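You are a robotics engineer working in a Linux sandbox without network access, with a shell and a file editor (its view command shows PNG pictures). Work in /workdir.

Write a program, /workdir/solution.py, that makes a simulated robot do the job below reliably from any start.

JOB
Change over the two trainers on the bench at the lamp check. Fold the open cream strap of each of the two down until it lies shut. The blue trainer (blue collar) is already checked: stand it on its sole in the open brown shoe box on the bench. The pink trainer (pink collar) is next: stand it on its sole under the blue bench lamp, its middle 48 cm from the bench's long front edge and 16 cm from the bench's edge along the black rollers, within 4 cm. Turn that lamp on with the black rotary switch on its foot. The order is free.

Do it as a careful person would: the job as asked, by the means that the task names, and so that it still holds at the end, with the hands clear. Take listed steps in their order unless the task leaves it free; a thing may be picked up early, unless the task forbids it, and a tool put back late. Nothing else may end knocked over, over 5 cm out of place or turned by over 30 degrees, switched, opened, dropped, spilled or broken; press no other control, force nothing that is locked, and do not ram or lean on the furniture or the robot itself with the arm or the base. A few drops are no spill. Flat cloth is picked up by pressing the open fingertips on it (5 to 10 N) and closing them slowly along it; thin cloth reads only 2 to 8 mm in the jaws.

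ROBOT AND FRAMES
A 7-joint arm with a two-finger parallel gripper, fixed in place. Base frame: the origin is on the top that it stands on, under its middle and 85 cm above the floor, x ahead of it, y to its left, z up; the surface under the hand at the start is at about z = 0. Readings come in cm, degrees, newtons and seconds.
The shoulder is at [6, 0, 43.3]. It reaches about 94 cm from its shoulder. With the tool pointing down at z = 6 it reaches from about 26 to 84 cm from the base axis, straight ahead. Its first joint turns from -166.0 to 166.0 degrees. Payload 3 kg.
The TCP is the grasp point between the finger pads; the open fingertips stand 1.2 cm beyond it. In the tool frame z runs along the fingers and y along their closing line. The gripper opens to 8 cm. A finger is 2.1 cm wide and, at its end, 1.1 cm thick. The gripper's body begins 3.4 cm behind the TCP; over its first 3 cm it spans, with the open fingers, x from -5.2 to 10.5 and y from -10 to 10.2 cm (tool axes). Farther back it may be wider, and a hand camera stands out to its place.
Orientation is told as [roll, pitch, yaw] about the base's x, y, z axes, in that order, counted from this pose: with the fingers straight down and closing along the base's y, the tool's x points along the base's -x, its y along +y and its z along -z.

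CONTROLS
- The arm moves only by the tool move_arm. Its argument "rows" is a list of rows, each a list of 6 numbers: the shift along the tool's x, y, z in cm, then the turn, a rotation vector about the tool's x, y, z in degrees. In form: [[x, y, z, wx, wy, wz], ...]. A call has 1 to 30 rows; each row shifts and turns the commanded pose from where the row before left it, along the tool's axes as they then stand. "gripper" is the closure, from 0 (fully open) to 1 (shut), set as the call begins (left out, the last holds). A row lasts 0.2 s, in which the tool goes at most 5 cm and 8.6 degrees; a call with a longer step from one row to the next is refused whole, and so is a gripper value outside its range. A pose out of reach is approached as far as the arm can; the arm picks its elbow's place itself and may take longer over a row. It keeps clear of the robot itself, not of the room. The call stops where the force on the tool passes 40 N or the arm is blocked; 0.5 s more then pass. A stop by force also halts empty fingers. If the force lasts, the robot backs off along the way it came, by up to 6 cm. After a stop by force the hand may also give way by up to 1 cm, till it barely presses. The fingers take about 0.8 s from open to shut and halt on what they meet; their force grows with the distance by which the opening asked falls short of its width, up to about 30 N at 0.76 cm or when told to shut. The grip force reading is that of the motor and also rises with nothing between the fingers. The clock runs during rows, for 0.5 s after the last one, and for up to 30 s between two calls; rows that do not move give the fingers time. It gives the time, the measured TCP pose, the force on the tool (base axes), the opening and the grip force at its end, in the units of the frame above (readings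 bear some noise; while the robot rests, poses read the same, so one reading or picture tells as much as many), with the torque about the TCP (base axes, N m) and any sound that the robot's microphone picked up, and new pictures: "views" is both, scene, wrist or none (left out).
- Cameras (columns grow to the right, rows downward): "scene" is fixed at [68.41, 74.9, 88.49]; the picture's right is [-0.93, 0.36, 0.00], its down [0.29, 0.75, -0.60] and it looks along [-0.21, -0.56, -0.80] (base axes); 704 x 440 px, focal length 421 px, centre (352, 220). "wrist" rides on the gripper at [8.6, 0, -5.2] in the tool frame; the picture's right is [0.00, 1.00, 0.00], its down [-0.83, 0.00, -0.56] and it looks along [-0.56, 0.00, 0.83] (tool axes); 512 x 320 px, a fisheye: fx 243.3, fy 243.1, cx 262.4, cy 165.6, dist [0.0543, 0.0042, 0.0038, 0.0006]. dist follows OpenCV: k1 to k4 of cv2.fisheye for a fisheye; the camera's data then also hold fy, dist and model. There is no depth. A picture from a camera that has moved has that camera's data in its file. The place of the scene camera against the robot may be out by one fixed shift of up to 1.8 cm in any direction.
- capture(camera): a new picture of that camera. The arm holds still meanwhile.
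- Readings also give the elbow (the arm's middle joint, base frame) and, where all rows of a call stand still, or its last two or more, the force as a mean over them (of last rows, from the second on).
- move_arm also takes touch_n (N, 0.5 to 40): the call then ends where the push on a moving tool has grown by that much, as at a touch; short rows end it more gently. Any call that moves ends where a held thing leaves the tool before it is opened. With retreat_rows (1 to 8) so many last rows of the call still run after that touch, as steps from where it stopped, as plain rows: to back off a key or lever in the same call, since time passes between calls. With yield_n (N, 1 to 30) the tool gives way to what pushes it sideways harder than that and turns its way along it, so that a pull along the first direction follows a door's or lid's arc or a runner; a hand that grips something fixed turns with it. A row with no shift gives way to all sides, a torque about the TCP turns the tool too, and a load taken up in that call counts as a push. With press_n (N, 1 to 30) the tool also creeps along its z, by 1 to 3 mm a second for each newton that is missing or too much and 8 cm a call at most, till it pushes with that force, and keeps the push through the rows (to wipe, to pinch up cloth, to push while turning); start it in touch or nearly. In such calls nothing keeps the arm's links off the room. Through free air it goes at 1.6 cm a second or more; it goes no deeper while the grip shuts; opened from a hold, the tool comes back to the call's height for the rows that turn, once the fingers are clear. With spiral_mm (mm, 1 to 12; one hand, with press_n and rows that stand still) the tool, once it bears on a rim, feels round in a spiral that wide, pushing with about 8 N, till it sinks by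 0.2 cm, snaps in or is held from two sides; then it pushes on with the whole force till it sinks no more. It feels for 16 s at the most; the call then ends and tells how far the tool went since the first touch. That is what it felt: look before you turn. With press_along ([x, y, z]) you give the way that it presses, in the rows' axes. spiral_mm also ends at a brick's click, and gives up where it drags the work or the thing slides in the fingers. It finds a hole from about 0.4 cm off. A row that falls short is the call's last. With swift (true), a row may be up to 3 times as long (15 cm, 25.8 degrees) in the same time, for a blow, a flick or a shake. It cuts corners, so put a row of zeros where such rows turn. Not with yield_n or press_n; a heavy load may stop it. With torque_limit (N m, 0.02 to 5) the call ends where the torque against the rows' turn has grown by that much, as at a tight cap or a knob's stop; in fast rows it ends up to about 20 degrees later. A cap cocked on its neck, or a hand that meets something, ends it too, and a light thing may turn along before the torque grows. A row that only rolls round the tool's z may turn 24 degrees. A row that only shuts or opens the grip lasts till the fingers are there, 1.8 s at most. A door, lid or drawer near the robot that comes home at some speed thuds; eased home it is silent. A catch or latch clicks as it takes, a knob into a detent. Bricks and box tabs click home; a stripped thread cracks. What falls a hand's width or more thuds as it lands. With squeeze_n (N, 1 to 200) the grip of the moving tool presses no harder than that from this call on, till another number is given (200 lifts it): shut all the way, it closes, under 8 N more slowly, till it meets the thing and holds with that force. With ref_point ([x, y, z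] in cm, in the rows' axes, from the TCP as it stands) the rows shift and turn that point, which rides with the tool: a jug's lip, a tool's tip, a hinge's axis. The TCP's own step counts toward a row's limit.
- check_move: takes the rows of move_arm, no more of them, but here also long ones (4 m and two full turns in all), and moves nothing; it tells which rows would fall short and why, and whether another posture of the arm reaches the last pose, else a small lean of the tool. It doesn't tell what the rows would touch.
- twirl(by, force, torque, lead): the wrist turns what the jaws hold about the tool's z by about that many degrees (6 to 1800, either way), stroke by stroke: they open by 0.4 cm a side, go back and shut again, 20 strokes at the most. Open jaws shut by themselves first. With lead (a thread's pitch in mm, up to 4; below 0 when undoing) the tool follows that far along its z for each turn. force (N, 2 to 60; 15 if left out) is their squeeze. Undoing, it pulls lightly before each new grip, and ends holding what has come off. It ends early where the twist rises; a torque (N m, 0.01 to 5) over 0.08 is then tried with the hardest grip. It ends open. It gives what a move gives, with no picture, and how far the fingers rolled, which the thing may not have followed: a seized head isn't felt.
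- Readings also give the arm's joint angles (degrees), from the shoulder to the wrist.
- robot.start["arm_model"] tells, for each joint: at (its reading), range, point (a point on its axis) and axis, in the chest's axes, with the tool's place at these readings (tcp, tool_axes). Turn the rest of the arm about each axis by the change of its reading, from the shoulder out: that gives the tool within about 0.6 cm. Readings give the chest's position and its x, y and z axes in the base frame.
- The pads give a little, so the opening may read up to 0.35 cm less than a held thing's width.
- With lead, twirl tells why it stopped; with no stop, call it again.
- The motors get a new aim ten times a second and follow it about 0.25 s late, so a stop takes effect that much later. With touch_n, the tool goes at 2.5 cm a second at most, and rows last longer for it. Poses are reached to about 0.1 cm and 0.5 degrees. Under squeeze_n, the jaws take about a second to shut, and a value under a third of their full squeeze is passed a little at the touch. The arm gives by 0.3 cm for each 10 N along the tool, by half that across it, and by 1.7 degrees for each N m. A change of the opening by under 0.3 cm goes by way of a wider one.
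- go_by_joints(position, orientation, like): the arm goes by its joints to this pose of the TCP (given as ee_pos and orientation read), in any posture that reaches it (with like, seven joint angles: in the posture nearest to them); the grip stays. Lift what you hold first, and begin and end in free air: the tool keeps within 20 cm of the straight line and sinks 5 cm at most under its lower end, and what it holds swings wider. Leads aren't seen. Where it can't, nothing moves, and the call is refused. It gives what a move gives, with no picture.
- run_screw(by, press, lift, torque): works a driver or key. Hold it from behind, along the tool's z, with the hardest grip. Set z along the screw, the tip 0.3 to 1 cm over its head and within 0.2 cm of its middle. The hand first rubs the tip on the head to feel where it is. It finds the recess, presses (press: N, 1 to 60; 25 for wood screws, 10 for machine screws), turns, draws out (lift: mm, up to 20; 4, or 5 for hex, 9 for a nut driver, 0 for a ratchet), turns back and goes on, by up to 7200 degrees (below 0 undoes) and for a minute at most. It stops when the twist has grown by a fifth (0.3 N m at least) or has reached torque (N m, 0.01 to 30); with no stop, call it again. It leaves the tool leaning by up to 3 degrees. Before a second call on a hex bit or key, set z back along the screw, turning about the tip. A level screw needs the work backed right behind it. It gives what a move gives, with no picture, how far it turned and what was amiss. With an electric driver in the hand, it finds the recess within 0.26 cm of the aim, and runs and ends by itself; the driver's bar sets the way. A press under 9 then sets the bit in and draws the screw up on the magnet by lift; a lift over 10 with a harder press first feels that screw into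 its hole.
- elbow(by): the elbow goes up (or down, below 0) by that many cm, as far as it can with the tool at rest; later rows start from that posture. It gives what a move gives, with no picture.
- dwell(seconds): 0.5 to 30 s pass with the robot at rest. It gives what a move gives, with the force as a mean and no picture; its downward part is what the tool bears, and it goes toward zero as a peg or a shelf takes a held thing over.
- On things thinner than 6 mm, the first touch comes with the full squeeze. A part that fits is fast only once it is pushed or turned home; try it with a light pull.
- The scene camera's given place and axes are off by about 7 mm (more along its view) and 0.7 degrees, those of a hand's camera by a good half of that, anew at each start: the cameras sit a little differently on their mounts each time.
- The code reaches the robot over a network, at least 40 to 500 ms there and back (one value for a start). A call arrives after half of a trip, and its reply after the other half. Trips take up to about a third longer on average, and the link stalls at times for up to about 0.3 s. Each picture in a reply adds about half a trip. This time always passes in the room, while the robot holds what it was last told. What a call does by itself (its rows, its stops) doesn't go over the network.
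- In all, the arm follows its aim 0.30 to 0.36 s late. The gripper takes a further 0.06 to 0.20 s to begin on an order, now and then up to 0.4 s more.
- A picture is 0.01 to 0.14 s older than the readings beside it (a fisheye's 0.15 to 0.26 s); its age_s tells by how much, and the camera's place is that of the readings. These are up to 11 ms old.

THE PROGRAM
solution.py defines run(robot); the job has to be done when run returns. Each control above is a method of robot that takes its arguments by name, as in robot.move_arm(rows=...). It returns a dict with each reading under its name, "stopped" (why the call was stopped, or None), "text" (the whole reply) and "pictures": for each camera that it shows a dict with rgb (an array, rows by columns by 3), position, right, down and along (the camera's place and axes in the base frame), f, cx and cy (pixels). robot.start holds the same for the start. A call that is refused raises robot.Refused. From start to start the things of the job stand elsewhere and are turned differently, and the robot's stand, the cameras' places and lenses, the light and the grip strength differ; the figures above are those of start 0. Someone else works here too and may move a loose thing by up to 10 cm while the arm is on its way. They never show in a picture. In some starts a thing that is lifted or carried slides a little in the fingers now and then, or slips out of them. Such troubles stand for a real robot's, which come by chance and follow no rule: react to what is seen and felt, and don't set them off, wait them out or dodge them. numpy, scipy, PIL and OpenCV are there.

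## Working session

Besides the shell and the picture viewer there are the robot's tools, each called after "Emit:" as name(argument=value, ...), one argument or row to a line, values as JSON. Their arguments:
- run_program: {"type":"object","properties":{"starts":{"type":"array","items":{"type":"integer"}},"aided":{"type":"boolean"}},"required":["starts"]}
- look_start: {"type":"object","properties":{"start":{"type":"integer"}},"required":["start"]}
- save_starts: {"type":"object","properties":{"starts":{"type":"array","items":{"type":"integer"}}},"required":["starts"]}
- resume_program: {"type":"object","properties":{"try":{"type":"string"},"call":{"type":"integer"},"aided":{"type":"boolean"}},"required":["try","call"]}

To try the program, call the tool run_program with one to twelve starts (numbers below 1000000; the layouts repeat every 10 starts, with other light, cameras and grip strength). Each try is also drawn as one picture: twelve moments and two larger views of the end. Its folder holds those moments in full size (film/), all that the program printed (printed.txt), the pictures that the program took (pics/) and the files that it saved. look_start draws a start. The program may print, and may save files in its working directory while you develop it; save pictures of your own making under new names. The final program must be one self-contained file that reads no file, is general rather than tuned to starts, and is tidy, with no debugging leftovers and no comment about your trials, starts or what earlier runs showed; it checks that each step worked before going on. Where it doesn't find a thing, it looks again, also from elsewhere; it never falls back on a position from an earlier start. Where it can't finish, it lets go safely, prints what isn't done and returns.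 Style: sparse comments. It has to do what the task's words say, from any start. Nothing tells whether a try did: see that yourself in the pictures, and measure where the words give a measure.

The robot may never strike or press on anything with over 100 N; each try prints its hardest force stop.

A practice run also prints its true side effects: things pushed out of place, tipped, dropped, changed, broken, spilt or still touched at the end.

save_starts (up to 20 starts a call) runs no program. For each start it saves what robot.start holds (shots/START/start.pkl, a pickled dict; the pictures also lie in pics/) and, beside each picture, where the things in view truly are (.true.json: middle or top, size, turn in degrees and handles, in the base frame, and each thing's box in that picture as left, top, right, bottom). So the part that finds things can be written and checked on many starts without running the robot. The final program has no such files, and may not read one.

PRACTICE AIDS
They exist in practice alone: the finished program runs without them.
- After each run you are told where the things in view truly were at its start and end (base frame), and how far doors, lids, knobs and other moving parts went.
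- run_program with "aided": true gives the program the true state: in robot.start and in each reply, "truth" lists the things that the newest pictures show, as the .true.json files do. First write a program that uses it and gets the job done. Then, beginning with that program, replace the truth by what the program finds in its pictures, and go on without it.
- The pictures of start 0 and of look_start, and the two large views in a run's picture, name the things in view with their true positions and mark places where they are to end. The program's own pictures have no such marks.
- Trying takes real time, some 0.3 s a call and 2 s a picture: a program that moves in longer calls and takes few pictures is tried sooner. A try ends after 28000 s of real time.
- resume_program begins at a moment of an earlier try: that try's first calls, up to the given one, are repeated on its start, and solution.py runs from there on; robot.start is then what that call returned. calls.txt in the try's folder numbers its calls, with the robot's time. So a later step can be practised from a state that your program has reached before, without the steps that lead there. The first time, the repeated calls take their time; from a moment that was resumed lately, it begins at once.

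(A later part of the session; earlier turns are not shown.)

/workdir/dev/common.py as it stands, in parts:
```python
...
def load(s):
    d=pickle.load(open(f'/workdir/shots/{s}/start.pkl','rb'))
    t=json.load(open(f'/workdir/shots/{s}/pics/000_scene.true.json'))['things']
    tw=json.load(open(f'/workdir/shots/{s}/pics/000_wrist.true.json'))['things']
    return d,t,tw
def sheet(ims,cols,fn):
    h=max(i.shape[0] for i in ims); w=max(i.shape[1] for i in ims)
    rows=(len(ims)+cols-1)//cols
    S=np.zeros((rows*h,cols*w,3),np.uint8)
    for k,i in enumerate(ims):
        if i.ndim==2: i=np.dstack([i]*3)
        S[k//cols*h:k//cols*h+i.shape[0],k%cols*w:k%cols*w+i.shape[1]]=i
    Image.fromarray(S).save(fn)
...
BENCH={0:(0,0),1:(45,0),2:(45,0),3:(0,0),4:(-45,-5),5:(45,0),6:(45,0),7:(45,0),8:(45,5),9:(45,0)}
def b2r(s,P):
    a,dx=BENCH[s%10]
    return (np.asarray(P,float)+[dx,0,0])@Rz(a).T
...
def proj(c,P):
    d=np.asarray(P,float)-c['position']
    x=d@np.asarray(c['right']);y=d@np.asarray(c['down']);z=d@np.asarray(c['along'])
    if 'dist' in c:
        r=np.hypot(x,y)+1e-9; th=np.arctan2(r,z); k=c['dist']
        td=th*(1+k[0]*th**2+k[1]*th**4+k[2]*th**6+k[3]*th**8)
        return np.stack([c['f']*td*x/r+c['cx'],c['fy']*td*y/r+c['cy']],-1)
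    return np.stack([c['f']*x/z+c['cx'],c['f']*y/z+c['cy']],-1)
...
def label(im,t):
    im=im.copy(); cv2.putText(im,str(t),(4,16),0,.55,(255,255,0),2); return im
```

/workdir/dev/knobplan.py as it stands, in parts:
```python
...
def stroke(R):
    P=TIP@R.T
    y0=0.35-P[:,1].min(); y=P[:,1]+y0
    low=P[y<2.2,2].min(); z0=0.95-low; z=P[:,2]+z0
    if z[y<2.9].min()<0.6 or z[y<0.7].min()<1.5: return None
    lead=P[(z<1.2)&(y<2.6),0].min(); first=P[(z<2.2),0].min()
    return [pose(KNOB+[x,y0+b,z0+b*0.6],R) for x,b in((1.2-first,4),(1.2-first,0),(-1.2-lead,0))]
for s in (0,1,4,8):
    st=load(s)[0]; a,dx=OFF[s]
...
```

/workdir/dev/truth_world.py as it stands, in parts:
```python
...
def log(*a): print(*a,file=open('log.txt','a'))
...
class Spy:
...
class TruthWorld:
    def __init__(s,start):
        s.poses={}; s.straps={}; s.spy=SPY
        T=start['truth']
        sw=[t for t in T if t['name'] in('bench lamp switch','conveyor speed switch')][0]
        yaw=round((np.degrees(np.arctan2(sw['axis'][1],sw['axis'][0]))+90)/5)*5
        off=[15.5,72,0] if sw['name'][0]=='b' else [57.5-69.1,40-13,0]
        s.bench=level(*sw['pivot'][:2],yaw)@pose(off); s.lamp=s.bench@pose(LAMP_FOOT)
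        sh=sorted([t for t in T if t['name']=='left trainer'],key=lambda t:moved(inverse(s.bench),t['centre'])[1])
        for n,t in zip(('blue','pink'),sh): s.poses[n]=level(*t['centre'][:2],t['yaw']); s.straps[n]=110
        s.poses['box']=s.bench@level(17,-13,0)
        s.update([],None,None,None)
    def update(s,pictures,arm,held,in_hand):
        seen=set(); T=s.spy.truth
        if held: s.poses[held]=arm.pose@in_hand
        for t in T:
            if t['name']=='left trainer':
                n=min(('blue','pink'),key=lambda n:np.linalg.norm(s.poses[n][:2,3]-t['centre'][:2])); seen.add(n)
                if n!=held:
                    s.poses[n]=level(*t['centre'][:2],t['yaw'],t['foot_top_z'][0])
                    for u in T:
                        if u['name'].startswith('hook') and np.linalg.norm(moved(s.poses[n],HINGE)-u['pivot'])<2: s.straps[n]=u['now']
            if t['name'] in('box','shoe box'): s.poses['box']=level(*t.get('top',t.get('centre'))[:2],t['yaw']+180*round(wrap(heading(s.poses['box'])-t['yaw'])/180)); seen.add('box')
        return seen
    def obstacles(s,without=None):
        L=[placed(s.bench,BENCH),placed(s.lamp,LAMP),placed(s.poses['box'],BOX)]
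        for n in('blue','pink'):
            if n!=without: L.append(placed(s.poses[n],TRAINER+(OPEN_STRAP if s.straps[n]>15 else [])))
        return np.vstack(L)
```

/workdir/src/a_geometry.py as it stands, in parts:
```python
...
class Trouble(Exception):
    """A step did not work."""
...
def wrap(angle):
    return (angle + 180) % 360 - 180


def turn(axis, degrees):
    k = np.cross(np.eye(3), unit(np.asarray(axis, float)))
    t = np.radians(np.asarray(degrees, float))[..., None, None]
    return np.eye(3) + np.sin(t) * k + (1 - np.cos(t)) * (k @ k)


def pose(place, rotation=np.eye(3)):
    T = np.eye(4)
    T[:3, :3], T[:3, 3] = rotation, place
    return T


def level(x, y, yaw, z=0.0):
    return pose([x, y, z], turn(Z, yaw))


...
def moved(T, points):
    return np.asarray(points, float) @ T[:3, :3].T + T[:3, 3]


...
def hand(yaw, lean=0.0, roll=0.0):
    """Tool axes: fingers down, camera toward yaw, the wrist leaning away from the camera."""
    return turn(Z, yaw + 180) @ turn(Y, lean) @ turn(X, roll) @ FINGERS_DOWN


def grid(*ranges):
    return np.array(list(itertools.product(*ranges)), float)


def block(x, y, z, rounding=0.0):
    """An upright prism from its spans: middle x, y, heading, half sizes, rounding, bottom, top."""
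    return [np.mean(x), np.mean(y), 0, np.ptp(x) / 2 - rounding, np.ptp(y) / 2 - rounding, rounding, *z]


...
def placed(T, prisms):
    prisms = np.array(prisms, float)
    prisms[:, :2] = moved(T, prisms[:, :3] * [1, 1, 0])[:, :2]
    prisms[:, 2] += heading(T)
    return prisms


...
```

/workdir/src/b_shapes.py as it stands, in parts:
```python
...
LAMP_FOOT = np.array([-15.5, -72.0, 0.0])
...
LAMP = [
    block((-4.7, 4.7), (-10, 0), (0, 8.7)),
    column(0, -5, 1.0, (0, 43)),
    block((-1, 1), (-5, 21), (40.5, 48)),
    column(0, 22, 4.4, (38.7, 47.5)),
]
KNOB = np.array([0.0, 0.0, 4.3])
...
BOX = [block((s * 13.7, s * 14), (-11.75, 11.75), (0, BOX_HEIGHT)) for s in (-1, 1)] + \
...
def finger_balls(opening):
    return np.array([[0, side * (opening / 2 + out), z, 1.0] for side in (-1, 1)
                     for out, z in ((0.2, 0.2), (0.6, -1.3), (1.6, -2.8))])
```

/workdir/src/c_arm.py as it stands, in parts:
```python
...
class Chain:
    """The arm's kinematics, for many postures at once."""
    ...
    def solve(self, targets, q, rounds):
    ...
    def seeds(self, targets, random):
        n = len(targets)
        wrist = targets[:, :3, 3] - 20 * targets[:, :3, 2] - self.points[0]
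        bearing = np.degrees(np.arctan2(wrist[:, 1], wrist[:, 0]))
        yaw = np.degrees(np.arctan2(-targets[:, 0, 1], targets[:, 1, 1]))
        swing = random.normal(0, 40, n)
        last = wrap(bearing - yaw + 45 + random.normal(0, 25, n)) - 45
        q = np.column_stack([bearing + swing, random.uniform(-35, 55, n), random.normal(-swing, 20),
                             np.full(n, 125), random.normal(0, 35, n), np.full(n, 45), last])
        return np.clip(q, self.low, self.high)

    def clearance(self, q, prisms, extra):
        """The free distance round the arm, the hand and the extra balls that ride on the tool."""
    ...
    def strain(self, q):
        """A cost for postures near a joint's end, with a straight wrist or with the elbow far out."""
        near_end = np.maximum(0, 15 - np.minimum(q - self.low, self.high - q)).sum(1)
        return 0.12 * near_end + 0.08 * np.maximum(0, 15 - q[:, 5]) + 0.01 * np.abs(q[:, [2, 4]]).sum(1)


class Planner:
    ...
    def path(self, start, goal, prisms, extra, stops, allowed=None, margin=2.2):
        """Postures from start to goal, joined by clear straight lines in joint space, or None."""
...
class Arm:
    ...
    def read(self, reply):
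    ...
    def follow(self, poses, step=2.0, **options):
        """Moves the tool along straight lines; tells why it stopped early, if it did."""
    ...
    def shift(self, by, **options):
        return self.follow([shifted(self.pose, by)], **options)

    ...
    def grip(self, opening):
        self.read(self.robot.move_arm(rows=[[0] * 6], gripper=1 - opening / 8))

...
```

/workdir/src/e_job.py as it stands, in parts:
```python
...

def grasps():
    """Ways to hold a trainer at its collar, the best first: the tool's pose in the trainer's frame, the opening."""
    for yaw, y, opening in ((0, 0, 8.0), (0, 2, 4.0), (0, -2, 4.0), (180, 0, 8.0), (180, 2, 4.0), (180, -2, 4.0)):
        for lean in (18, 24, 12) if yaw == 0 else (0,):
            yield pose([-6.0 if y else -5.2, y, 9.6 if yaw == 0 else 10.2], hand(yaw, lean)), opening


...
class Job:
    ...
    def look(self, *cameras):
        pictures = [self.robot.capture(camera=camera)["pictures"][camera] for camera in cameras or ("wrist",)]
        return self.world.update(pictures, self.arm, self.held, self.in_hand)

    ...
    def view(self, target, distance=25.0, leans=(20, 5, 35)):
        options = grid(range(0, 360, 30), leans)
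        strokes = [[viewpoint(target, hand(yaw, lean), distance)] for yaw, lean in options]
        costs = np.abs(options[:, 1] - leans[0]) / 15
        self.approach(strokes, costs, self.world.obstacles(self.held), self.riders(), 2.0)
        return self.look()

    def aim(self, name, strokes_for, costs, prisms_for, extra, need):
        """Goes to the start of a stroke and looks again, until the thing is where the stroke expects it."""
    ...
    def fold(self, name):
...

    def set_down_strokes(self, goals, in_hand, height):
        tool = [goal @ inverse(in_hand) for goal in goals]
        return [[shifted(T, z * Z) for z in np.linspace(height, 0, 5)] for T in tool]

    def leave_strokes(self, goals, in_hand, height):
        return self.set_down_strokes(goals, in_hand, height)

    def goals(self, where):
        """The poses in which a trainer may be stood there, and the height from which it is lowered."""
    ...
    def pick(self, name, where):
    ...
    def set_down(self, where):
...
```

```bash
cd /workdir; python3 - <<'E'
import sys; sys.path.insert(0,'dev')
from common import load
print(load(0)[0]['arm_model'])
E
cat > dev/knobplan2.py <<'E'
exec(open('dev/knobplan.py').read().split('for s in (0,1,4,8)')[0])
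for s in (0,4):
    st=load(s)[0]; a,dx=OFF[s]
    bench=level(0,0,a)@pose([57.5+dx,40,0]); lamp=bench@pose(LAMP_FOOT)
    ch=Chain(st); pr=np.vstack([placed(bench,BENCH),placed(lamp,LAMP[1:]),placed(lamp,[block((-4.7,4.7),(-10,-1),(0,8.7))])])
    rng=np.random.default_rng(0); out=[]
    for az,lean,spin in grid(range(-60,61,15),range(10,71,10),range(0,360,30)):
        k=stroke(hand(-90+az,lean)@turn(Z,spin))
        if not k: continue
        T=np.repeat([lamp@k[1]],40,0)
        q=ch.seeds(T,rng); q[20:,4]=rng.uniform(-160,160,20); q[20:,6]=rng.uniform(-160,160,20)
        q,g=ch.solve(T,q,30); q=q[g]
        if not len(q): continue
        c=ch.clearance(q,pr,np.zeros((0,4))); i=np.argmax(np.minimum(c,3)-0.1*ch.strain(q))
        out.append((c[i],az,lean,spin,q[i].round(),ch.strain(q)[i]))
    out.sort(key=lambda o:-min(o[0],3)+0.2*o[5])
    print(s,len(out))
    for o in out[:22]: print('  ',round(o[0],1),*map(int,o[1:4]),o[4],o[5].round(1))
E
time python3 dev/knobplan2.py
```

```text
{'at': [-18.67, 0.0, -0.56, 134.35, 0.02, 45.65, -19.21], 'range': [[-164.0, 164.0], [-99.0, 99.0], [-164.0, 164.0], [6.0, 174.0], [-164.0, 164.0], [-33.0, 179.0], [-209.0, 119.0]], 'point': [[6.0, 0.0, 0.0], [6.0, 0.0, 0.0], [6.0, 0.0, 31.6], [13.79, -2.72, 31.6], [45.16, -13.65, 10.66], [45.16, -13.65, 10.66], [53.47, -16.55, -0.04]], 'axis': [[0.0, 0.0, 1.0], [0.3201, 0.9474, 0.0], [0.0, 0.0, 1.0], [0.3292, 0.9443, 0.0], [0.6752, -0.2354, -0.6991], [0.3294, 0.9442, 0.0002], [0.0, 0.0002, -1.0]], 'slides': [False, False, False, False, False, False, False], 'tcp': [53.47, -16.55, -10.04], 'tool_axes': [[-1.0, 0.0004, 0.0], [0.0004, 1.0, 0.0002], [0.0, 0.0002, -1.0]]}
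0 497
   2.0 15 60 120 [ -74.   51.   39.  139. -142.   79.   95.] 1.8
   2.4 30 50 150 [ -85.   50.   42.  139. -154.   59.  114.] 4.9
   1.9 30 40 150 [-103.   64.   53.  138. -148.   58.   91.] 2.4
   2.0 30 60 120 [ -69.   45.   30.  141. -156.   69.   99.] 3.4
   1.9 30 70 0 [ -54.   46.   21.  140. -156.   80.  -12.] 3.1
   1.5 15 50 90 [ -47.   38.   15.  135. -131.   51.   74.] 1.5
   1.5 15 50 120 [ -55.   39.   22.  136. -132.   54.  101.] 1.8
   1.6 30 50 90 [ -39.   37.    5.  136. -149.   45.   81.] 2.2
   1.5 30 40 90 [ -63.   39.   23.  133. -144.   37.   62.] 1.7
   1.3 30 30 90 [ -39.   38.   -1.  126. -140.   15.   69.] 1.4
   1.5 30 50 120 [ -72.   43.   32.  139. -152.   54.   93.] 2.8
   1.5 30 60 0 [ -54.   42.   20.  139. -153.   64.  -14.] 2.8
   1.4 30 50 270 [ -41.   37.    6.  136. -149.   45. -100.] 2.2
   1.1 15 40 90 [ -34.   36.   -1.  131. -127.   31.   75.] 1.3
   1.0 30 20 90 [ -70.   42.   24.  128. -113.   20.   27.] 1.4
   1.5 15 50 150 [ -87.   56.   48.  138. -141.   72.  114.] 3.7
   1.6 15 60 150 [ -89.   63.   49.  141. -151.   88.  114.] 4.6
   1.0 30 50 0 [ -44.   37.    9.  136. -149.   46.  -11.] 2.2
   1.2 15 40 150 [ -87.   52.   47.  136. -133.   59.  110.] 3.1
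   1.1 30 60 270 [ -50.   41.   16.  139. -152.   63. -102.] 2.6
   1.1 30 60 90 [ -52.   41.   18.  139. -152.   64.   77.] 2.7
   1.1 15 60 90 [ 108.  -51. -142.  138. -141.   79.   66.] 2.8
4 500
   2.0 15 60 120 [-107.   42.   23.  139. -143.   67.  105.] 2.4
   1.9 30 40 150 [-138.   49.   41.  135. -150.   43.  104.] 3.2
   1.5 15 50 90 [ -98.   38.   13.  135. -138.   49.   75.] 1.5
   1.5 15 50 120 [-109.   39.   22.  136. -140.   52.  101.] 1.8
   1.3 30 30 90 [-101.   38.    9.  126. -144.   17.   62.] 1.5
   1.5 30 40 90 [-123.   42.   29.  133. -150.   37.   56.] 2.5
   1.6 30 50 90 [ -94.   37.    7.  136. -157.   44.   81.] 3.3
   1.1 15 40 90 [ -89.   37.    2.  131. -135.   31.   74.] 1.4
   1.5 30 50 120 [-127.   43.   33.  138. -159.   51.   91.] 3.7
   1.1 15 60 90 [-107.   43.   24.  138. -143.   68.   74.] 1.7
   1.0 30 20 90 [-121.   42.   23.  127. -116.   16.   23.] 1.4
   1.4 30 50 270 [ -95.   37.    8.  136. -157.   44. -100.] 3.3
   1.5 15 50 150 [-136.   53.   45.  138. -146.   66.  114.] 3.9
   1.2 15 40 150 [-135.   49.   42.  135. -137.   52.  110.] 3.1
   1.6 15 60 150 [-139.   60.   46.  141. -155.   82.  114.] 5.2
   0.8 30 30 150 [-134.   47.   37.  131. -136.   31.   95.] 1.7
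   0.7 15 30 90 [ -93.   37.    1.  127. -127.   18.   63.] 1.3
   0.8 15 30 150 [-21.  65. -45. 125. 129.  14. -81.] 1.8
   1.1 30 60 90 [ -96.   40.   11.  139. -159.   60.   82.] 3.5
   1.0 30 50 0 [ -93.   37.    7.  135. -157.   44.   -9.] 3.2
   0.7 15 40 120 [-104.   37.   15.  132. -135.   36.   97.] 1.5
   0.6 30 70 210 [  -9.   77.  -49.  133. -143.   38.  -97.] 1.9
real	0m53.050s
user	0m53.149s
sys	0m0.100s
```

```bash
cd /workdir; cat > dev/knobplan3.py <<'E'
exec(open('dev/knobplan.py').read().split('for s in (0,1,4,8)')[0])
def stroke(R,side):
    P=grid(np.linspace(-1.05,1.05,8),side*np.linspace(4,5.1,5),np.linspace(-1.2,1.2,9))@R.T
    for y0 in np.arange(0.5,1.3,0.1):
        y=P[:,1]-P[:,1].min()+y0
        low=P[y<2.0,2].min(); z0=0.95-low; z=P[:,2]+z0
        if z[y<1.1].min(initial=9)>1.6: break
    if z[y<2.9].min()<0.6: return None
    y0-=P[:,1].min()
    lead=P[(z<1.2)&(y<2.6),0].min(); first=P[(z<2.2),0].min()
    return [pose(KNOB+[x,y0+b,z0+b*0.6],R) for x,b in((1.2-first,4),(1.2-first,0),(-1.2-lead,0))]
for s in (4,):
    st=load(s)[0]; a,dx=OFF[s]
    bench=level(0,0,a)@pose([57.5+dx,40,0]); lamp=bench@pose(LAMP_FOOT)
    ch=Chain(st); pr=np.vstack([placed(bench,BENCH),placed(lamp,LAMP[1:]),placed(lamp,[block((-4.7,4.7),(-10,-1.5),(0,8.7))])])
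    rng=np.random.default_rng(0); out=[]
    for az,lean,spin,side in grid(range(-90,91,30),range(0,61,10),range(0,360,20),(-1,1)):
        if lean==0 and az: continue
        k=stroke(hand(-90+az,lean)@turn(Z,spin),side)
        if not k: continue
        T=np.repeat([lamp@k[1]],16,0)
        q=ch.seeds(T,rng); q[10:,4]=rng.uniform(-160,160,6); q[10:,6]=rng.uniform(-160,160,6)
        q,g=ch.solve(T,q,25); q=q[g]
        if not len(q): continue
        c=ch.clearance(q,pr,finger_balls(8))
        q2,g=ch.solve(np.repeat([lamp@k[2]],len(q),0),q,4)
        c=np.minimum(c,ch.clearance(q2,pr,finger_balls(8)))
        i=np.argmax(np.minimum(c,3)-0.1*ch.strain(q))
        out.append((c[i],az,lean,spin,side,q[i].round(),ch.strain(q)[i]))
    out.sort(key=lambda o:-min(o[0],3)+0.2*o[6])
    print(s,len(out))
    for o in out[:40]: print('  ',round(o[0],1),*map(int,o[1:5]),o[5],o[6].round(1))
E
time python3 dev/knobplan3.py
```

```text
4 1315
   2.7 30 30 120 -1 [-114.   42.   23.  132. -141.   28.   84.] 1.6
   2.3 30 20 100 -1 [-121.   43.   25.  131. -126.   21.   44.] 1.5
   2.0 30 30 100 -1 [-120.   44.   27.  133. -143.   31.   62.] 1.7
   2.0 30 30 280 1 [-101.   40.   11.  131. -148.   24. -103.] 2.0
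   1.9 30 30 260 1 [-120.   42.   24.  134. -146.   29. -135.] 1.9
   1.9 30 30 80 -1 [-118.   42.   23.  134. -146.   29.   46.] 2.0
   1.8 0 10 240 1 [ -87.   37.   -8.  135.  -74.    2. -184.] 1.9
   1.7 0 60 120 1 [-114.   40.   30.  139. -128.   70.  102.] 1.9
   1.5 30 20 280 1 [-106.   40.   12.  129. -130.   13. -124.] 1.6
   1.6 30 20 260 1 [  43.  -48. -144.  134. -126.   28. -165.] 2.7
   1.6 30 40 120 -1 [-132.   51.   38.  137. -151.   49.   80.] 2.7
   1.4 30 20 120 -1 [ -98.   40.    6.  127. -129.   10.   79.] 1.8
   1.3 30 10 100 -1 [-126.   43.   27.  133.  -99.   18.   16.] 1.3
   1.2 0 0 40 -1 [-124.   39.   23.  136.  -64.   16.  -47.] 0.9
   1.7 30 40 140 -1 [-110.   42.   23.  133. -149.   39.  114.] 4.1
   1.9 30 50 140 -1 [-118.   47.   30.  137. -156.   56.  114.] 5.1
   1.2 30 10 280 1 [-115.   40.   17.  132.  -96.   11. -162.] 1.4
   1.3 90 10 300 1 [-108.   37.   11.  144.  -12.   -7.   77.] 2.0
   1.1 0 30 80 -1 [-105.   41.   19.  132. -115.   35.   54.] 1.3
   1.1 30 20 80 -1 [-111.   40.   14.  130. -132.   14.   35.] 1.5
   1.0 30 10 120 -1 [-122.   43.   25.  131.  -95.   17.   35.] 1.2
   1.0 0 20 60 -1 [ -99.   38.    7.  132. -107.   18.   26.] 1.1
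   1.0 0 30 260 1 [ -99.   40.   12.  132. -114.   31. -123.] 1.3
   0.9 -30 10 220 1 [ -98.   36.    6.  135.  -65.   14. -184.] 0.8
   1.6 60 10 280 1 [-91.  38.  -6. 143. -35. -13. 114.] 4.4
   1.2 60 10 120 -1 [-89.  38.  -7. 142. -38. -12. -41.] 2.6
   0.8 0 0 60 -1 [-119.   39.   21.  136.  -60.   15.  -28.] 0.8
   1.3 30 60 80 1 [ -92.   34.    7.  138. -157.   54.   72.] 3.2
   1.2 0 0 220 1 [-102.   35.    6.  140.  -33.    6.  111.] 2.5
   0.9 0 60 320 -1 [ -91.   35.    9.  139. -124.   60.  -49.] 1.3
   0.9 0 40 80 -1 [-115.   46.   31.  134. -123.   54.   57.] 1.5
   1.0 30 30 60 -1 [-135.   47.   34.  136. -145.   34.   13.] 1.9
   0.9 0 40 260 1 [-107.   44.   24.  133. -121.   49. -120.] 1.4
   0.8 0 50 320 -1 [ -94.   33.    7.  137. -124.   47.  -54.] 1.3
   0.9 30 30 140 -1 [-137.   53.   43.  133. -136.   40.   83.] 1.8
   0.8 0 10 60 -1 [-111.   38.   15.  134.  -88.   15.    2.] 1.0
   1.1 30 10 80 -1 [  45.  -46. -146.  134. -102.   23.   -6.] 2.7
   1.1 30 10 260 1 [ -81.   41.  -17.  128. -103.   -9. -164.] 3.2
   0.9 -60 10 180 1 [-113.   37.   21.  134.  -63.   25. -201.] 2.2
   1.1 90 10 320 1 [-106.   37.    9.  144.  -20.   -7.  106.] 2.9
real	1m4.117s
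user	1m4.006s
sys	0m0.212s
```

```bash
cd /workdir; python3 - <<'E'
import re
p='src/c_arm.py'; s=open(p).read()
s=s.replace('''        last = wrap(bearing - yaw + 45 + random.normal(0, 25, n)) - 45
        q = np.column_stack([bearing + swing, random.uniform(-35, 55, n), random.normal(-swing, 20),
                             np.full(n, 125), random.normal(0, 35, n), np.full(n, 45), last])
''','''        roll = np.where(random.random(n) < 0.35, random.uniform(-150, 150, n), random.normal(0, 25, n))
        last = wrap(bearing - yaw - roll + 45 + random.normal(0, 25, n)) - 45
        q = np.column_stack([bearing + swing, random.uniform(-35, 55, n), random.normal(-swing, 20),
                             np.full(n, 125), roll, np.full(n, 45), last])
''')
open(p,'w').write(s)
p='src/e_job.py'; s=open(p).read()
s=s.replace('''def grasps():''','''def switch_stroke(axes, side):
    """Tool poses in the lamp's frame: one open finger sweeps the top of the switch's blade toward ON."""
    x, y, z = (grid(np.linspace(-1.05, 1.05, 8), side * np.linspace(4, 5.1, 5), np.linspace(-1.2, 1.2, 9)) @ axes.T).T
    for gap in np.arange(0.6, 1.25, 0.1):
        out = gap - y.min()
        up = 0.95 - z[y + out < 2.0].min()
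        if z[y + out < 1.1].min(initial=np.inf) + up > 1.6:
            break
    first, last = 1.2 - x[z + up < 2.2].min(), -1.3 - x[z + up < 1.2].min()
    places = [[first, out + 4, up + 5], [first, out, up + 2.5], [first, out, up], [last, out, up]]
    return [pose(KNOB + place, axes) for place in places]


def grasps():''')
s=s.replace('''    def set_down_strokes(self''','''    def switch_on(self):
        arm, world = self.arm, self.world
        options = grid((0, 15, 30, 45), (10, 20, 30, 40), range(60, 150, 20), (-1, 1))
        local = [switch_stroke(hand(yaw - 90, lean) @ turn(Z, spin + 90 * (side + 1)), side)
                 for yaw, lean, spin, side in options]

        def strokes(lamp):
            return lamp @ np.array(local)

        def prisms():
            return np.vstack([world.obstacles("lamp"), placed(world.poses["lamp"], LAMP[1:]),
                              placed(world.poses["lamp"], [block((-4.7, 4.7), (-10, -1.5), (0, 8.7))])])

        arm.grip(8.0)
        stroke = self.aim("lamp", strokes, np.abs(options[:, 1] - 30) / 20, prisms, finger_balls(8), 1.0)
        arm.sounds = ""
        if arm.follow(stroke[1:3], 0.4, touch_n=3):
            arm.follow(stroke[1::-1])
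            raise Trouble("the finger met something beside the switch")
        for place in np.linspace(stroke[2], stroke[3], 8)[1:]:
            if arm.follow([place], 0.12, touch_n=12):
                break
        arm.shift(world.poses["lamp"][:3, :3] @ [0.3, 0, 2.5], step=0.5)
        arm.follow(stroke[:1])
        self.look("wrist", "scene")

    def set_down_strokes(self''')
s=s.replace('''    def leave_strokes(self, goals, in_hand, height):
        return self.set_down_strokes(goals, in_hand, height)

''','')
open(p,'w').write(s)
p='dev/truth_world.py'; s=open(p).read()
s=s.replace("s.lamp=s.bench@pose(LAMP_FOOT)","s.poses['lamp']=s.bench@pose(LAMP_FOOT)")
s=s.replace("L=[placed(s.bench,BENCH),placed(s.lamp,LAMP),placed(s.poses['box'],BOX)]","L=[placed(s.bench,BENCH),placed(s.poses['box'],BOX)]+([placed(s.poses['lamp'],LAMP)] if without!='lamp' else [])")
s=s.replace("seen=set();","seen={'lamp'};")
open(p,'w').write(s)
E
cat > dev/main1.py <<'E'
def run(robot):
    global SPY
    SPY=Spy(robot); j=Job(SPY); w=j.world
    import time
    try:
        for name,f in [('VIEW',lambda:j.view(moved(w.bench,[0,-22,0]),38,(15,0,30))),('FOLD',lambda:j.fold('blue')),('PICK',lambda:j.pick('blue','box')),('SET',lambda:j.set_down('box')),
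            ('KNOB',j.switch_on),('FOLD',lambda:j.fold('pink')),('PICK',lambda:j.pick('pink','lamp')),('SET',lambda:j.set_down('lamp')),('VIEW',lambda:j.view(moved(w.bench,[-10,-40,0]),38,(15,0,30)))]:
            log(name); t=time.process_time()
            try: f()
            except Trouble as e:
                print(name,e); log('TROUBLE',e)
                if name in('PICK','SET'): break
            log('cpu',round(time.process_time()-t,1))
    finally: pickle.dump(SPY.rec,open('rec.pkl','wb'))
E
cat src/a_geometry.py src/b_shapes.py src/c_arm.py src/e_job.py dev/truth_world.py dev/main1.py > solution.py; python3 -c "import solution"
```

```text
(no output)
```

Emit:
run_program(
  starts=[1],
  aided=true,
)

```text
start 1: the program crashed; ended at 0 s after 0 calls; force stops 0; side effects: none; picture: runs/011_start1/film.png
truly, at the start (base frame, cm): hook-and-loop strap middle [33.0, 34.5, 9.6], turned to 110.1 degrees (shut 0.0, open 120.0); left trainer middle [33.4, 27.6, 6.6], turned -172.0 degrees; box top [33.7, 69.4, 0.5], turned 22.0 degrees; hook-and-loop strap middle [18.5, 53.5, 9.6], turned to 110.1 degrees (shut 0.0, open 120.0); left trainer middle [15.5, 47.2, 6.6], turned 159.0 degrees; bench UV spot top [36.8, 22.6, 0.0], turned -135.0 degrees; bench lamp switch middle [51.6, 7.8, 4.3], turned to 0.0 degrees (shut 0.0, open 60.0); lid middle [56.9, 17.3, 14.4], turned -135.0 degrees; conveyor speed switch middle [38.9, 58.8, 34.0], turned to 0.0 degrees (shut 0.0, open 60.0); glue syringe middle [24.2, -4.2, 1.1], turned -131.0 degrees; ledge lamp switch middle [38.9, 58.8, 42.5], turned to 60.0 degrees (shut 0.0, open 60.0); cement cup middle [38.2, -2.8, 2.5], turned -135.0 degrees; water bottle middle [56.9, 17.3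, 7.4], turned -135.0 degrees; lid middle [46.7, -11.3, 14.4], turned -135.0 degrees; cleaner spray bottle trigger middle [33.9, -18.3, 18.0], turned to -0.0 degrees (shut 0.0, open 20.0); conveyor roller middle [54.1, 30.2, -1.7], turned to 0.0 degrees (shut 0.0, open 360.0)
truly, at the end (base frame, cm): hook-and-loop strap middle [33.0, 34.5, 9.6], turned to 110.1 degrees (shut 0.0, open 120.0); left trainer middle [33.4, 27.6, 6.6], turned -172.0 degrees; box top [33.7, 69.4, 0.5], turned 22.0 degrees; hook-and-loop strap middle [18.5, 53.5, 9.6], turned to 110.1 degrees (shut 0.0, open 120.0); left trainer middle [15.5, 47.2, 6.6], turned 159.0 degrees; bench UV spot top [36.8, 22.6, 0.0], turned -135.0 degrees; bench lamp switch middle [51.6, 7.8, 4.3], turned to 0.0 degrees (shut 0.0, open 60.0); lid middle [56.9, 17.3, 14.4], turned -135.0 degrees; conveyor speed switch middle [38.9, 58.8, 34.0], turned to 0.0 degrees (shut 0.0, open 60.0); glue syringe middle [24.2, -4.2, 1.1], turned -131.0 degrees; ledge lamp switch middle [38.9, 58.8, 42.5], turned to 60.0 degrees (shut 0.0, open 60.0); cement cup middle [38.2, -2.8, 2.5], turned -135.0 degrees; water bottle middle [56.9, 17.3, 7.4], turned -135.0 degrees; lid middle [46.7, -11.3, 14.4], turned -135.0 degrees; cleaner spray bottle trigger middle [33.9, -18.3, 18.0], turned to -0.0 degrees (shut 0.0, open 20.0); conveyor roller middle [54.1, 30.2, -1.7], turned to 0.0 degrees (shut 0.0, open 360.0)
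truly, parts that move: hook-and-loop strap turns from 0 (shut) to 120 (open) degrees: 110.1 at the start, 110.1 to 110.1 on the way, 110.1 at the end; hook-and-loop strap turns from 0 (shut) to 120 (open) degrees: 110.1 at the start, 110.1 to 110.1 on the way, 110.1 at the end; bench lamp switch turns from 0 (shut) to 60 (open) degrees: 0 at the start, 0 to 0 on the way, 0 at the end; conveyor speed switch turns from 0 (shut) to 60 (open) degrees: 0 at the start, 0 to 0 on the way, 0 at the end; ledge lamp switch turns from 0 (shut) to 60 (open) degrees: 60 at the start, 60 to 60 on the way, 60 at the end; cleaner spray bottle trigger turns from 0 (shut) to 20 (open) degrees: -0 at the start, -0 to -0 on the way, -0 at the end; conveyor roller turns from 0 (shut) to 360 (open) degrees: 0 at the start, 0 to 0 on the way, 0 at the end
Traceback (most recent call last):
  File "solution.py", line 658, in run
    SPY=Spy(robot); j=Job(SPY); w=j.world
                      ~~~^^^^^
  File "solution.py", line 420, in __init__
    self.world = World(robot.start)
                 ^^^^^
NameError: name 'World' is not defined
```

```bash
cd /workdir; echo "World=TruthWorld" >> dev/truth_world.py; cat src/a_geometry.py src/b_shapes.py src/c_arm.py src/e_job.py dev/truth_world.py dev/main1.py > solution.py; python3 -c "import solution"
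```

```text
(no output)
```

Emit:
run_program(
  starts=[1],
  aided=true,
)

```text
start 1: the program ran to its end; ended at 27 s after 14 calls; force stops 0; side effects: none; picture: runs/012_start1/film.png
truly, at the start (base frame, cm): hook-and-loop strap middle [33.0, 34.5, 9.6], turned to 110.1 degrees (shut 0.0, open 120.0); left trainer middle [33.4, 27.6, 6.6], turned -172.0 degrees; box top [33.7, 69.4, 0.5], turned 22.0 degrees; hook-and-loop strap middle [18.5, 53.5, 9.6], turned to 110.1 degrees (shut 0.0, open 120.0); left trainer middle [15.5, 47.2, 6.6], turned 159.0 degrees; bench UV spot top [36.8, 22.6, 0.0], turned -135.0 degrees; bench lamp switch middle [51.6, 7.8, 4.3], turned to 0.0 degrees (shut 0.0, open 60.0); lid middle [56.9, 17.3, 14.4], turned -135.0 degrees; conveyor speed switch middle [38.9, 58.8, 34.0], turned to 0.0 degrees (shut 0.0, open 60.0); glue syringe middle [24.2, -4.2, 1.1], turned -131.0 degrees; ledge lamp switch middle [38.9, 58.8, 42.5], turned to 60.0 degrees (shut 0.0, open 60.0); cement cup middle [38.2, -2.8, 2.5], turned -135.0 degrees; water bottle middle [56.9, 17.3, 7.4], turned -135.0 degrees; lid middle [46.7, -11.3, 14.4], turned -135.0 degrees; cleaner spray bottle trigger middle [33.9, -18.3, 18.0], turned to -0.0 degrees (shut 0.0, open 20.0); conveyor roller middle [54.1, 30.2, -1.7], turned to 0.0 degrees (shut 0.0, open 360.0)
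truly, at the end (base frame, cm): hook-and-loop strap middle [34.3, 27.3, 9.4], turned to -0.0 degrees (shut 0.0, open 120.0); left trainer middle [33.6, 27.3, 6.6], turned -173.0 degrees; box top [33.7, 69.4, 0.5], turned 22.0 degrees; hook-and-loop strap middle [18.5, 53.5, 9.6], turned to 110.1 degrees (shut 0.0, open 120.0); left trainer middle [15.5, 47.2, 6.6], turned 159.0 degrees; bench lamp switch middle [51.6, 7.8, 4.3], turned to 0.0 degrees (shut 0.0, open 60.0); conveyor speed switch middle [38.9, 58.8, 34.0], turned to 0.0 degrees (shut 0.0, open 60.0); lid middle [56.9, 17.3, 14.4], turned -135.0 degrees; conveyor roller middle [54.1, 30.2, -1.7], turned to 0.0 degrees (shut 0.0, open 360.0); ledge lamp switch middle [38.9, 58.8, 42.5], turned to 60.0 degrees (shut 0.0, open 60.0); water bottle middle [56.9, 17.3, 7.4], turned -135.0 degrees; conveyor roller middle [57.7, 33.8, -1.7], turned to 0.0 degrees (shut 0.0, open 360.0); conveyor stop button middle [44.0, 63.9, 34.0], slid to -0.0 (shut 0.0, open 0.4); conveyor roller middle [61.2, 37.3, -1.7], turned to 0.0 degrees (shut 0.0, open 360.0); heater switch middle [44.0, 63.9, 42.5], turned to 60.0 degrees (shut 0.0, open 60.0); shoe box middle [33.7, 69.4, 7.6], turned 22.0 degrees
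truly, parts that move: hook-and-loop strap turns from 0 (shut) to 120 (open) degrees: 110.1 at the start, 110.1 to 110.1 on the way, 110.1 at the end; hook-and-loop strap turns from 0 (shut) to 120 (open) degrees: 110.1 at the start, 110.1 to 110.1 on the way, 110.1 at the end; bench lamp switch turns from 0 (shut) to 60 (open) degrees: 0 at the start, 0 to 0 on the way, 0 at the end; conveyor speed switch turns from 0 (shut) to 60 (open) degrees: 0 at the start, 0 to 0 on the way, 0 at the end; ledge lamp switch turns from 0 (shut) to 60 (open) degrees: 60 at the start, 60 to 60 on the way, 60 at the end; cleaner spray bottle trigger turns from 0 (shut) to 20 (open) degrees: -0 at the start, -0 to -0 on the way, -0 at the end; conveyor roller turns from 0 (shut) to 360 (open) degrees: 0 at the start, 0 to 0 on the way, 0 at the end; conveyor stop button slides from 0 (shut) to 4 (open) mm: -0 at the start, -0 to -0 on the way, -0 at the end
PICK no grasp takes the blue trainer there
```

```bash
cd /workdir; cat dev/lampfit.py; cat dev/arm0.py | head -50; python3 - <<'E'
import sys; sys.path.insert(0,'dev')
from common import *
ims=[]
for s in range(20):
    c=load(s)[0]['pictures']['scene']
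    u,v=proj(c,b2r(s,[42,-24,45])).astype(int)
    im=cv2.copyMakeBorder(c['rgb'],200,200,200,200,0)[v+200-70:v+200+70,u+200-70:u+200+70]
    if v>-20: ims.append(label(cv2.resize(im,None,fx=3,fy=3,interpolation=cv2.INTER_CUBIC),s))
sheet(ims,4,'viz/a.png')
E
```

```text
from common import *
P=runpics('003')
def ring(c,r,n=40): t=np.linspace(0,2*np.pi,n); return np.array(c)+np.c_[r*np.cos(t),r*np.sin(t),0*t]
def boxl(a,b):
    V=np.array([[x,y,z] for x in(a[0],b[0]) for y in(a[1],b[1]) for z in(a[2],b[2])])
    return [np.linspace(V[i],V[j],12) for i in range(8) for j in range(i) if bin(i^j).count('1')==1]
L=[ring([42,-10,37],4.5),ring([42,-10,42],4.5),ring([42,-10,46],1.8),np.array([[42,-37,8.5],[42,-37,36],[42,-35.5,41],[42,-32,44],[42,-10,48]])]
L+=boxl([37.5,-42,0],[46.5,-32,8.5])+boxl([65,-2,27],[88,13,54])+[np.linspace([0,40,0],[70,40,0],30),np.linspace([57.5,-46,0],[57.5,12,0],30),np.linspace([57.5,12,0],[88,12,0],30),np.linspace([0,-46,0],[88,-46,0],30)]
def draw(c,s,roi,k):
    im=cv2.resize(np.clip(c['rgb']*1.3,0,255).astype(np.uint8),None,fx=k,fy=k,interpolation=cv2.INTER_CUBIC)
    for l in L:
        W=b2r(s,l)
        if ((W-c['position'])@c['along']).min()<1: continue
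        cv2.polylines(im,[((proj(c,W)+.5)*k).astype(np.int32)],False,(255,255,0),1)
    x,y,w,h=[int(v*k) for v in roi]
    return im[y:y+h,x:x+w]
if __name__=='__main__':
    ims=[draw(P[21],0,(170,80,250,240),2),draw(P[24],0,(130,80,250,240),2),draw(P[25],0,(0,40,250,280),1.7)]
    ims+=[draw(load(s)[0]['pictures']['scene'],s,r,k) for s,r,k in[(1,(240,0,166,160),3),(2,(370,0,250,240),2),(13,(250,0,250,240),2)]]
    sheet(ims,3,'../viz/a.png')
import numpy as np
def turn(axis, deg):
    a = np.asarray(axis, float); a = a / np.linalg.norm(a)
    k = np.cross(np.eye(3), a)
    t = np.radians(np.asarray(deg, float))[..., None, None]
    return np.eye(3) + np.sin(t) * k + (1 - np.cos(t)) * (k @ k)
class Chain:
    def __init__(self, start):
        m = start["arm_model"]
        chest, axes = np.array(start["chest position"]), np.array(start["chest axes"])
        self.at = np.array(m["at"]); self.lo, self.hi = np.array(m["range"]).T
        self.points = np.array(m["point"]) @ axes + chest
        self.axes = np.array(m["axis"]) @ axes
        self.tcp = np.array(m["tcp"]) @ axes + chest
        self.tool = (np.array(m["tool_axes"]) @ axes).T
    def forward(self, q):
        q = np.atleast_2d(q)
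        R, t = np.tile(np.eye(3), (len(q), 1, 1)), np.zeros((len(q), 3))
        P, A = [], []
        for i in range(7):
            p = R @ self.points[i] + t
            P.append(p); A.append(R @ self.axes[i])
            R = R @ turn(self.axes[i], q[:, i] - self.at[i])
            t = p - R @ self.points[i]
        return R @ self.tcp + t, R @ self.tool, np.stack(P, 1), np.stack(A, 1)
HAND=np.array([[x,y,z,1.1] for x in(-1.6,1.6) for y in np.linspace(-9.2,9.2,9) for z in(-4.5,-6.7,-8.9)]+[[8.8,0,-5.6,2.4],[6,0,-7.5,2],[3.5,0,-9,2],[-3.6,0,-5,2.],[0,0,-12.5,4.8],[0,0,-17,4.8],[0,0,-21,5.],[0,0,-25,5.2],[-3.8,3.8,-12.5,3.6]])
def balls(ch,q):
    p,R,P,A=ch.forward(q)
    S,U,E,W=P[:,1],P[:,2],P[:,3],P[:,5]; a4,a5,a6=A[:,3],A[:,4],A[:,5]
    L=[(S+(U-S)*k,7) for k in(.3,.55,.8)]+[(E+5*a4,6.8),(E-5*a4,6.8),(W-33*a5,6.5),(W-26*a5,6.2),(W-20*a5+4*a6,5.5),(W-14*a5+7.5*a6,4.5),(W-7*a5+8.5*a6,4.8),(W+7.5*a6,5.8),(W,5.8)]
    C=np.stack([c for c,r in L],1); r=np.array([r for c,r in L])
    return np.concatenate([C,HAND[:,:3]@R.transpose(0,2,1)+p[:,None]],1),np.r_[r,HAND[:,3]]
from scipy.spatial.transform import Rotation
def solve(ch,p,R,q,rounds=30):
    q=np.atleast_2d(q).astype(float)
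    for _ in range(rounds):
        tp,tR,P,A=ch.forward(q)
        e=np.c_[(p-tp)/30,Rotation.from_matrix(R@tR.transpose(0,2,1)).as_rotvec()]
        J=np.concatenate([np.cross(A,tp[:,None]-P)/30,A],2)
        d=(J@np.linalg.solve(J.transpose(0,2,1)@J+1e-3*np.eye(6),e[...,None]))[...,0]
        d*=np.minimum(1,.5/(np.abs(d).max(1,keepdims=True)+1e-9))
        q=np.clip(q+np.degrees(d),ch.lo+4,ch.hi-4)
    return q,np.linalg.norm(e,axis=1)<2e-3
def euler(R): return Rotation.from_matrix(R@np.diag([-1.,1,-1])).as_euler('xyz',degrees=True).tolist()
```

View /workdir/viz/a.png

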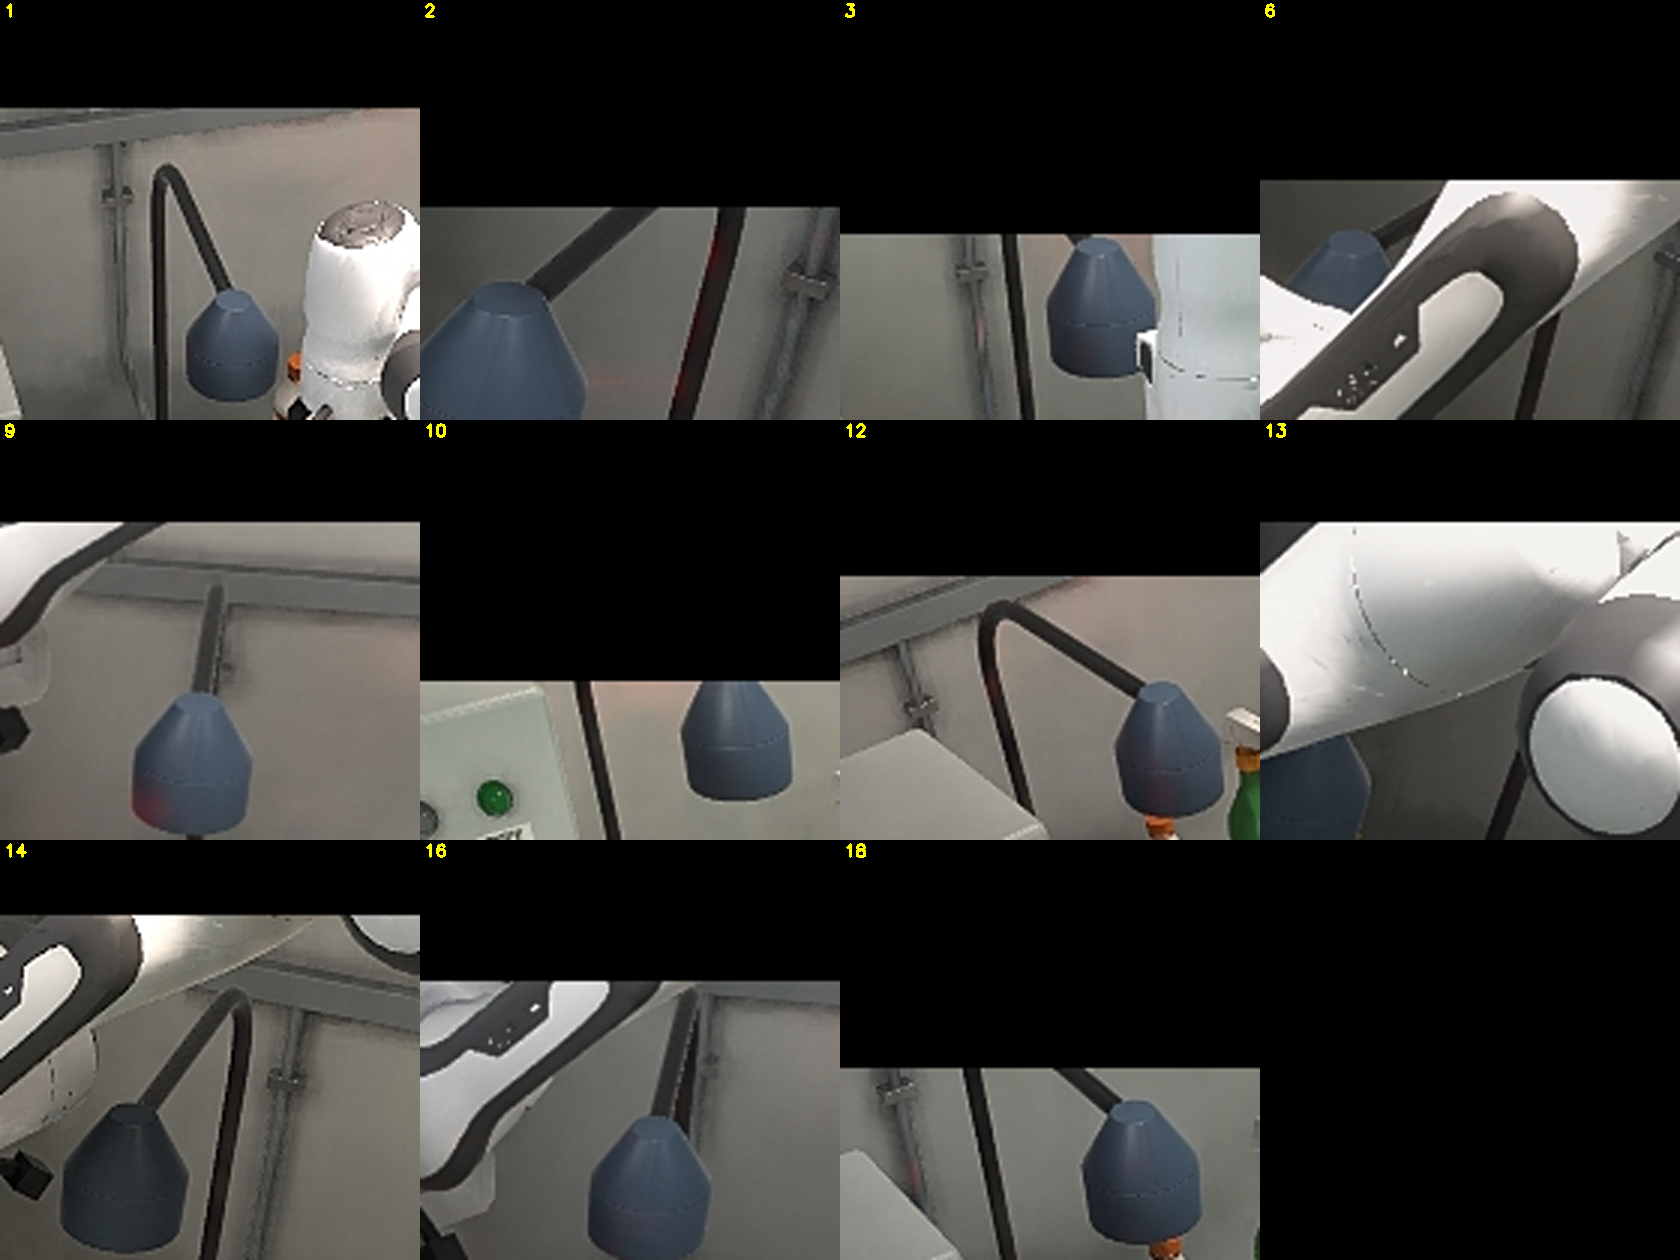

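Emit:
save_starts(
  starts=[20,21,22,23,24,25,26,27,28,29,30,31,32,33,34,35,36,37,38,39],
)

```text
shots/20: start.pkl, pics/000_scene.true.json, pics/000_wrist.true.json
shots/21: start.pkl, pics/000_scene.true.json, pics/000_wrist.true.json
shots/22: start.pkl, pics/000_scene.true.json, pics/000_wrist.true.json
shots/23: start.pkl, pics/000_scene.true.json, pics/000_wrist.true.json
shots/24: start.pkl, pics/000_scene.true.json, pics/000_wrist.true.json
shots/25: start.pkl, pics/000_scene.true.json, pics/000_wrist.true.json
shots/26: start.pkl, pics/000_scene.true.json, pics/000_wrist.true.json
shots/27: start.pkl, pics/000_scene.true.json, pics/000_wrist.true.json
shots/28: start.pkl, pics/000_scene.true.json, pics/000_wrist.true.json
shots/29: start.pkl, pics/000_scene.true.json, pics/000_wrist.true.json
shots/30: start.pkl, pics/000_scene.true.json, pics/000_wrist.true.json
shots/31: start.pkl, pics/000_scene.true.json, pics/000_wrist.true.json
shots/32: start.pkl, pics/000_scene.true.json, pics/000_wrist.true.json
shots/33: start.pkl, pics/000_scene.true.json, pics/000_wrist.true.json
shots/34: start.pkl, pics/000_scene.true.json, pics/000_wrist.true.json
shots/35: start.pkl, pics/000_scene.true.json, pics/000_wrist.true.json
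shots/36: start.pkl, pics/000_scene.true.json, pics/000_wrist.true.json
shots/37: start.pkl, pics/000_scene.true.json, pics/000_wrist.true.json
shots/38: start.pkl, pics/000_scene.true.json, pics/000_wrist.true.json
shots/39: start.pkl, pics/000_scene.true.json, pics/000_wrist.true.json
```

Emit:
save_starts(
  starts=[40,41,42,43,44,45,46,47,48,49,50,51,52,53,54,55,56,57,58,59],
)

```text
shots/40: start.pkl, pics/000_scene.true.json, pics/000_wrist.true.json
shots/41: start.pkl, pics/000_scene.true.json, pics/000_wrist.true.json
shots/42: start.pkl, pics/000_scene.true.json, pics/000_wrist.true.json
shots/43: start.pkl, pics/000_scene.true.json, pics/000_wrist.true.json
shots/44: start.pkl, pics/000_scene.true.json, pics/000_wrist.true.json
shots/45: start.pkl, pics/000_scene.true.json, pics/000_wrist.true.json
shots/46: start.pkl, pics/000_scene.true.json, pics/000_wrist.true.json
shots/47: start.pkl, pics/000_scene.true.json, pics/000_wrist.true.json
shots/48: start.pkl, pics/000_scene.true.json, pics/000_wrist.true.json
shots/49: start.pkl, pics/000_scene.true.json, pics/000_wrist.true.json
shots/50: start.pkl, pics/000_scene.true.json, pics/000_wrist.true.json
shots/51: start.pkl, pics/000_scene.true.json, pics/000_wrist.true.json
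shots/52: start.pkl, pics/000_scene.true.json, pics/000_wrist.true.json
shots/53: start.pkl, pics/000_scene.true.json, pics/000_wrist.true.json
shots/54: start.pkl, pics/000_scene.true.json, pics/000_wrist.true.json
shots/55: start.pkl, pics/000_scene.true.json, pics/000_wrist.true.json
shots/56: start.pkl, pics/000_scene.true.json, pics/000_wrist.true.json
shots/57: start.pkl, pics/000_scene.true.json, pics/000_wrist.true.json
shots/58: start.pkl, pics/000_scene.true.json, pics/000_wrist.true.json
shots/59: start.pkl, pics/000_scene.true.json, pics/000_wrist.true.json
```

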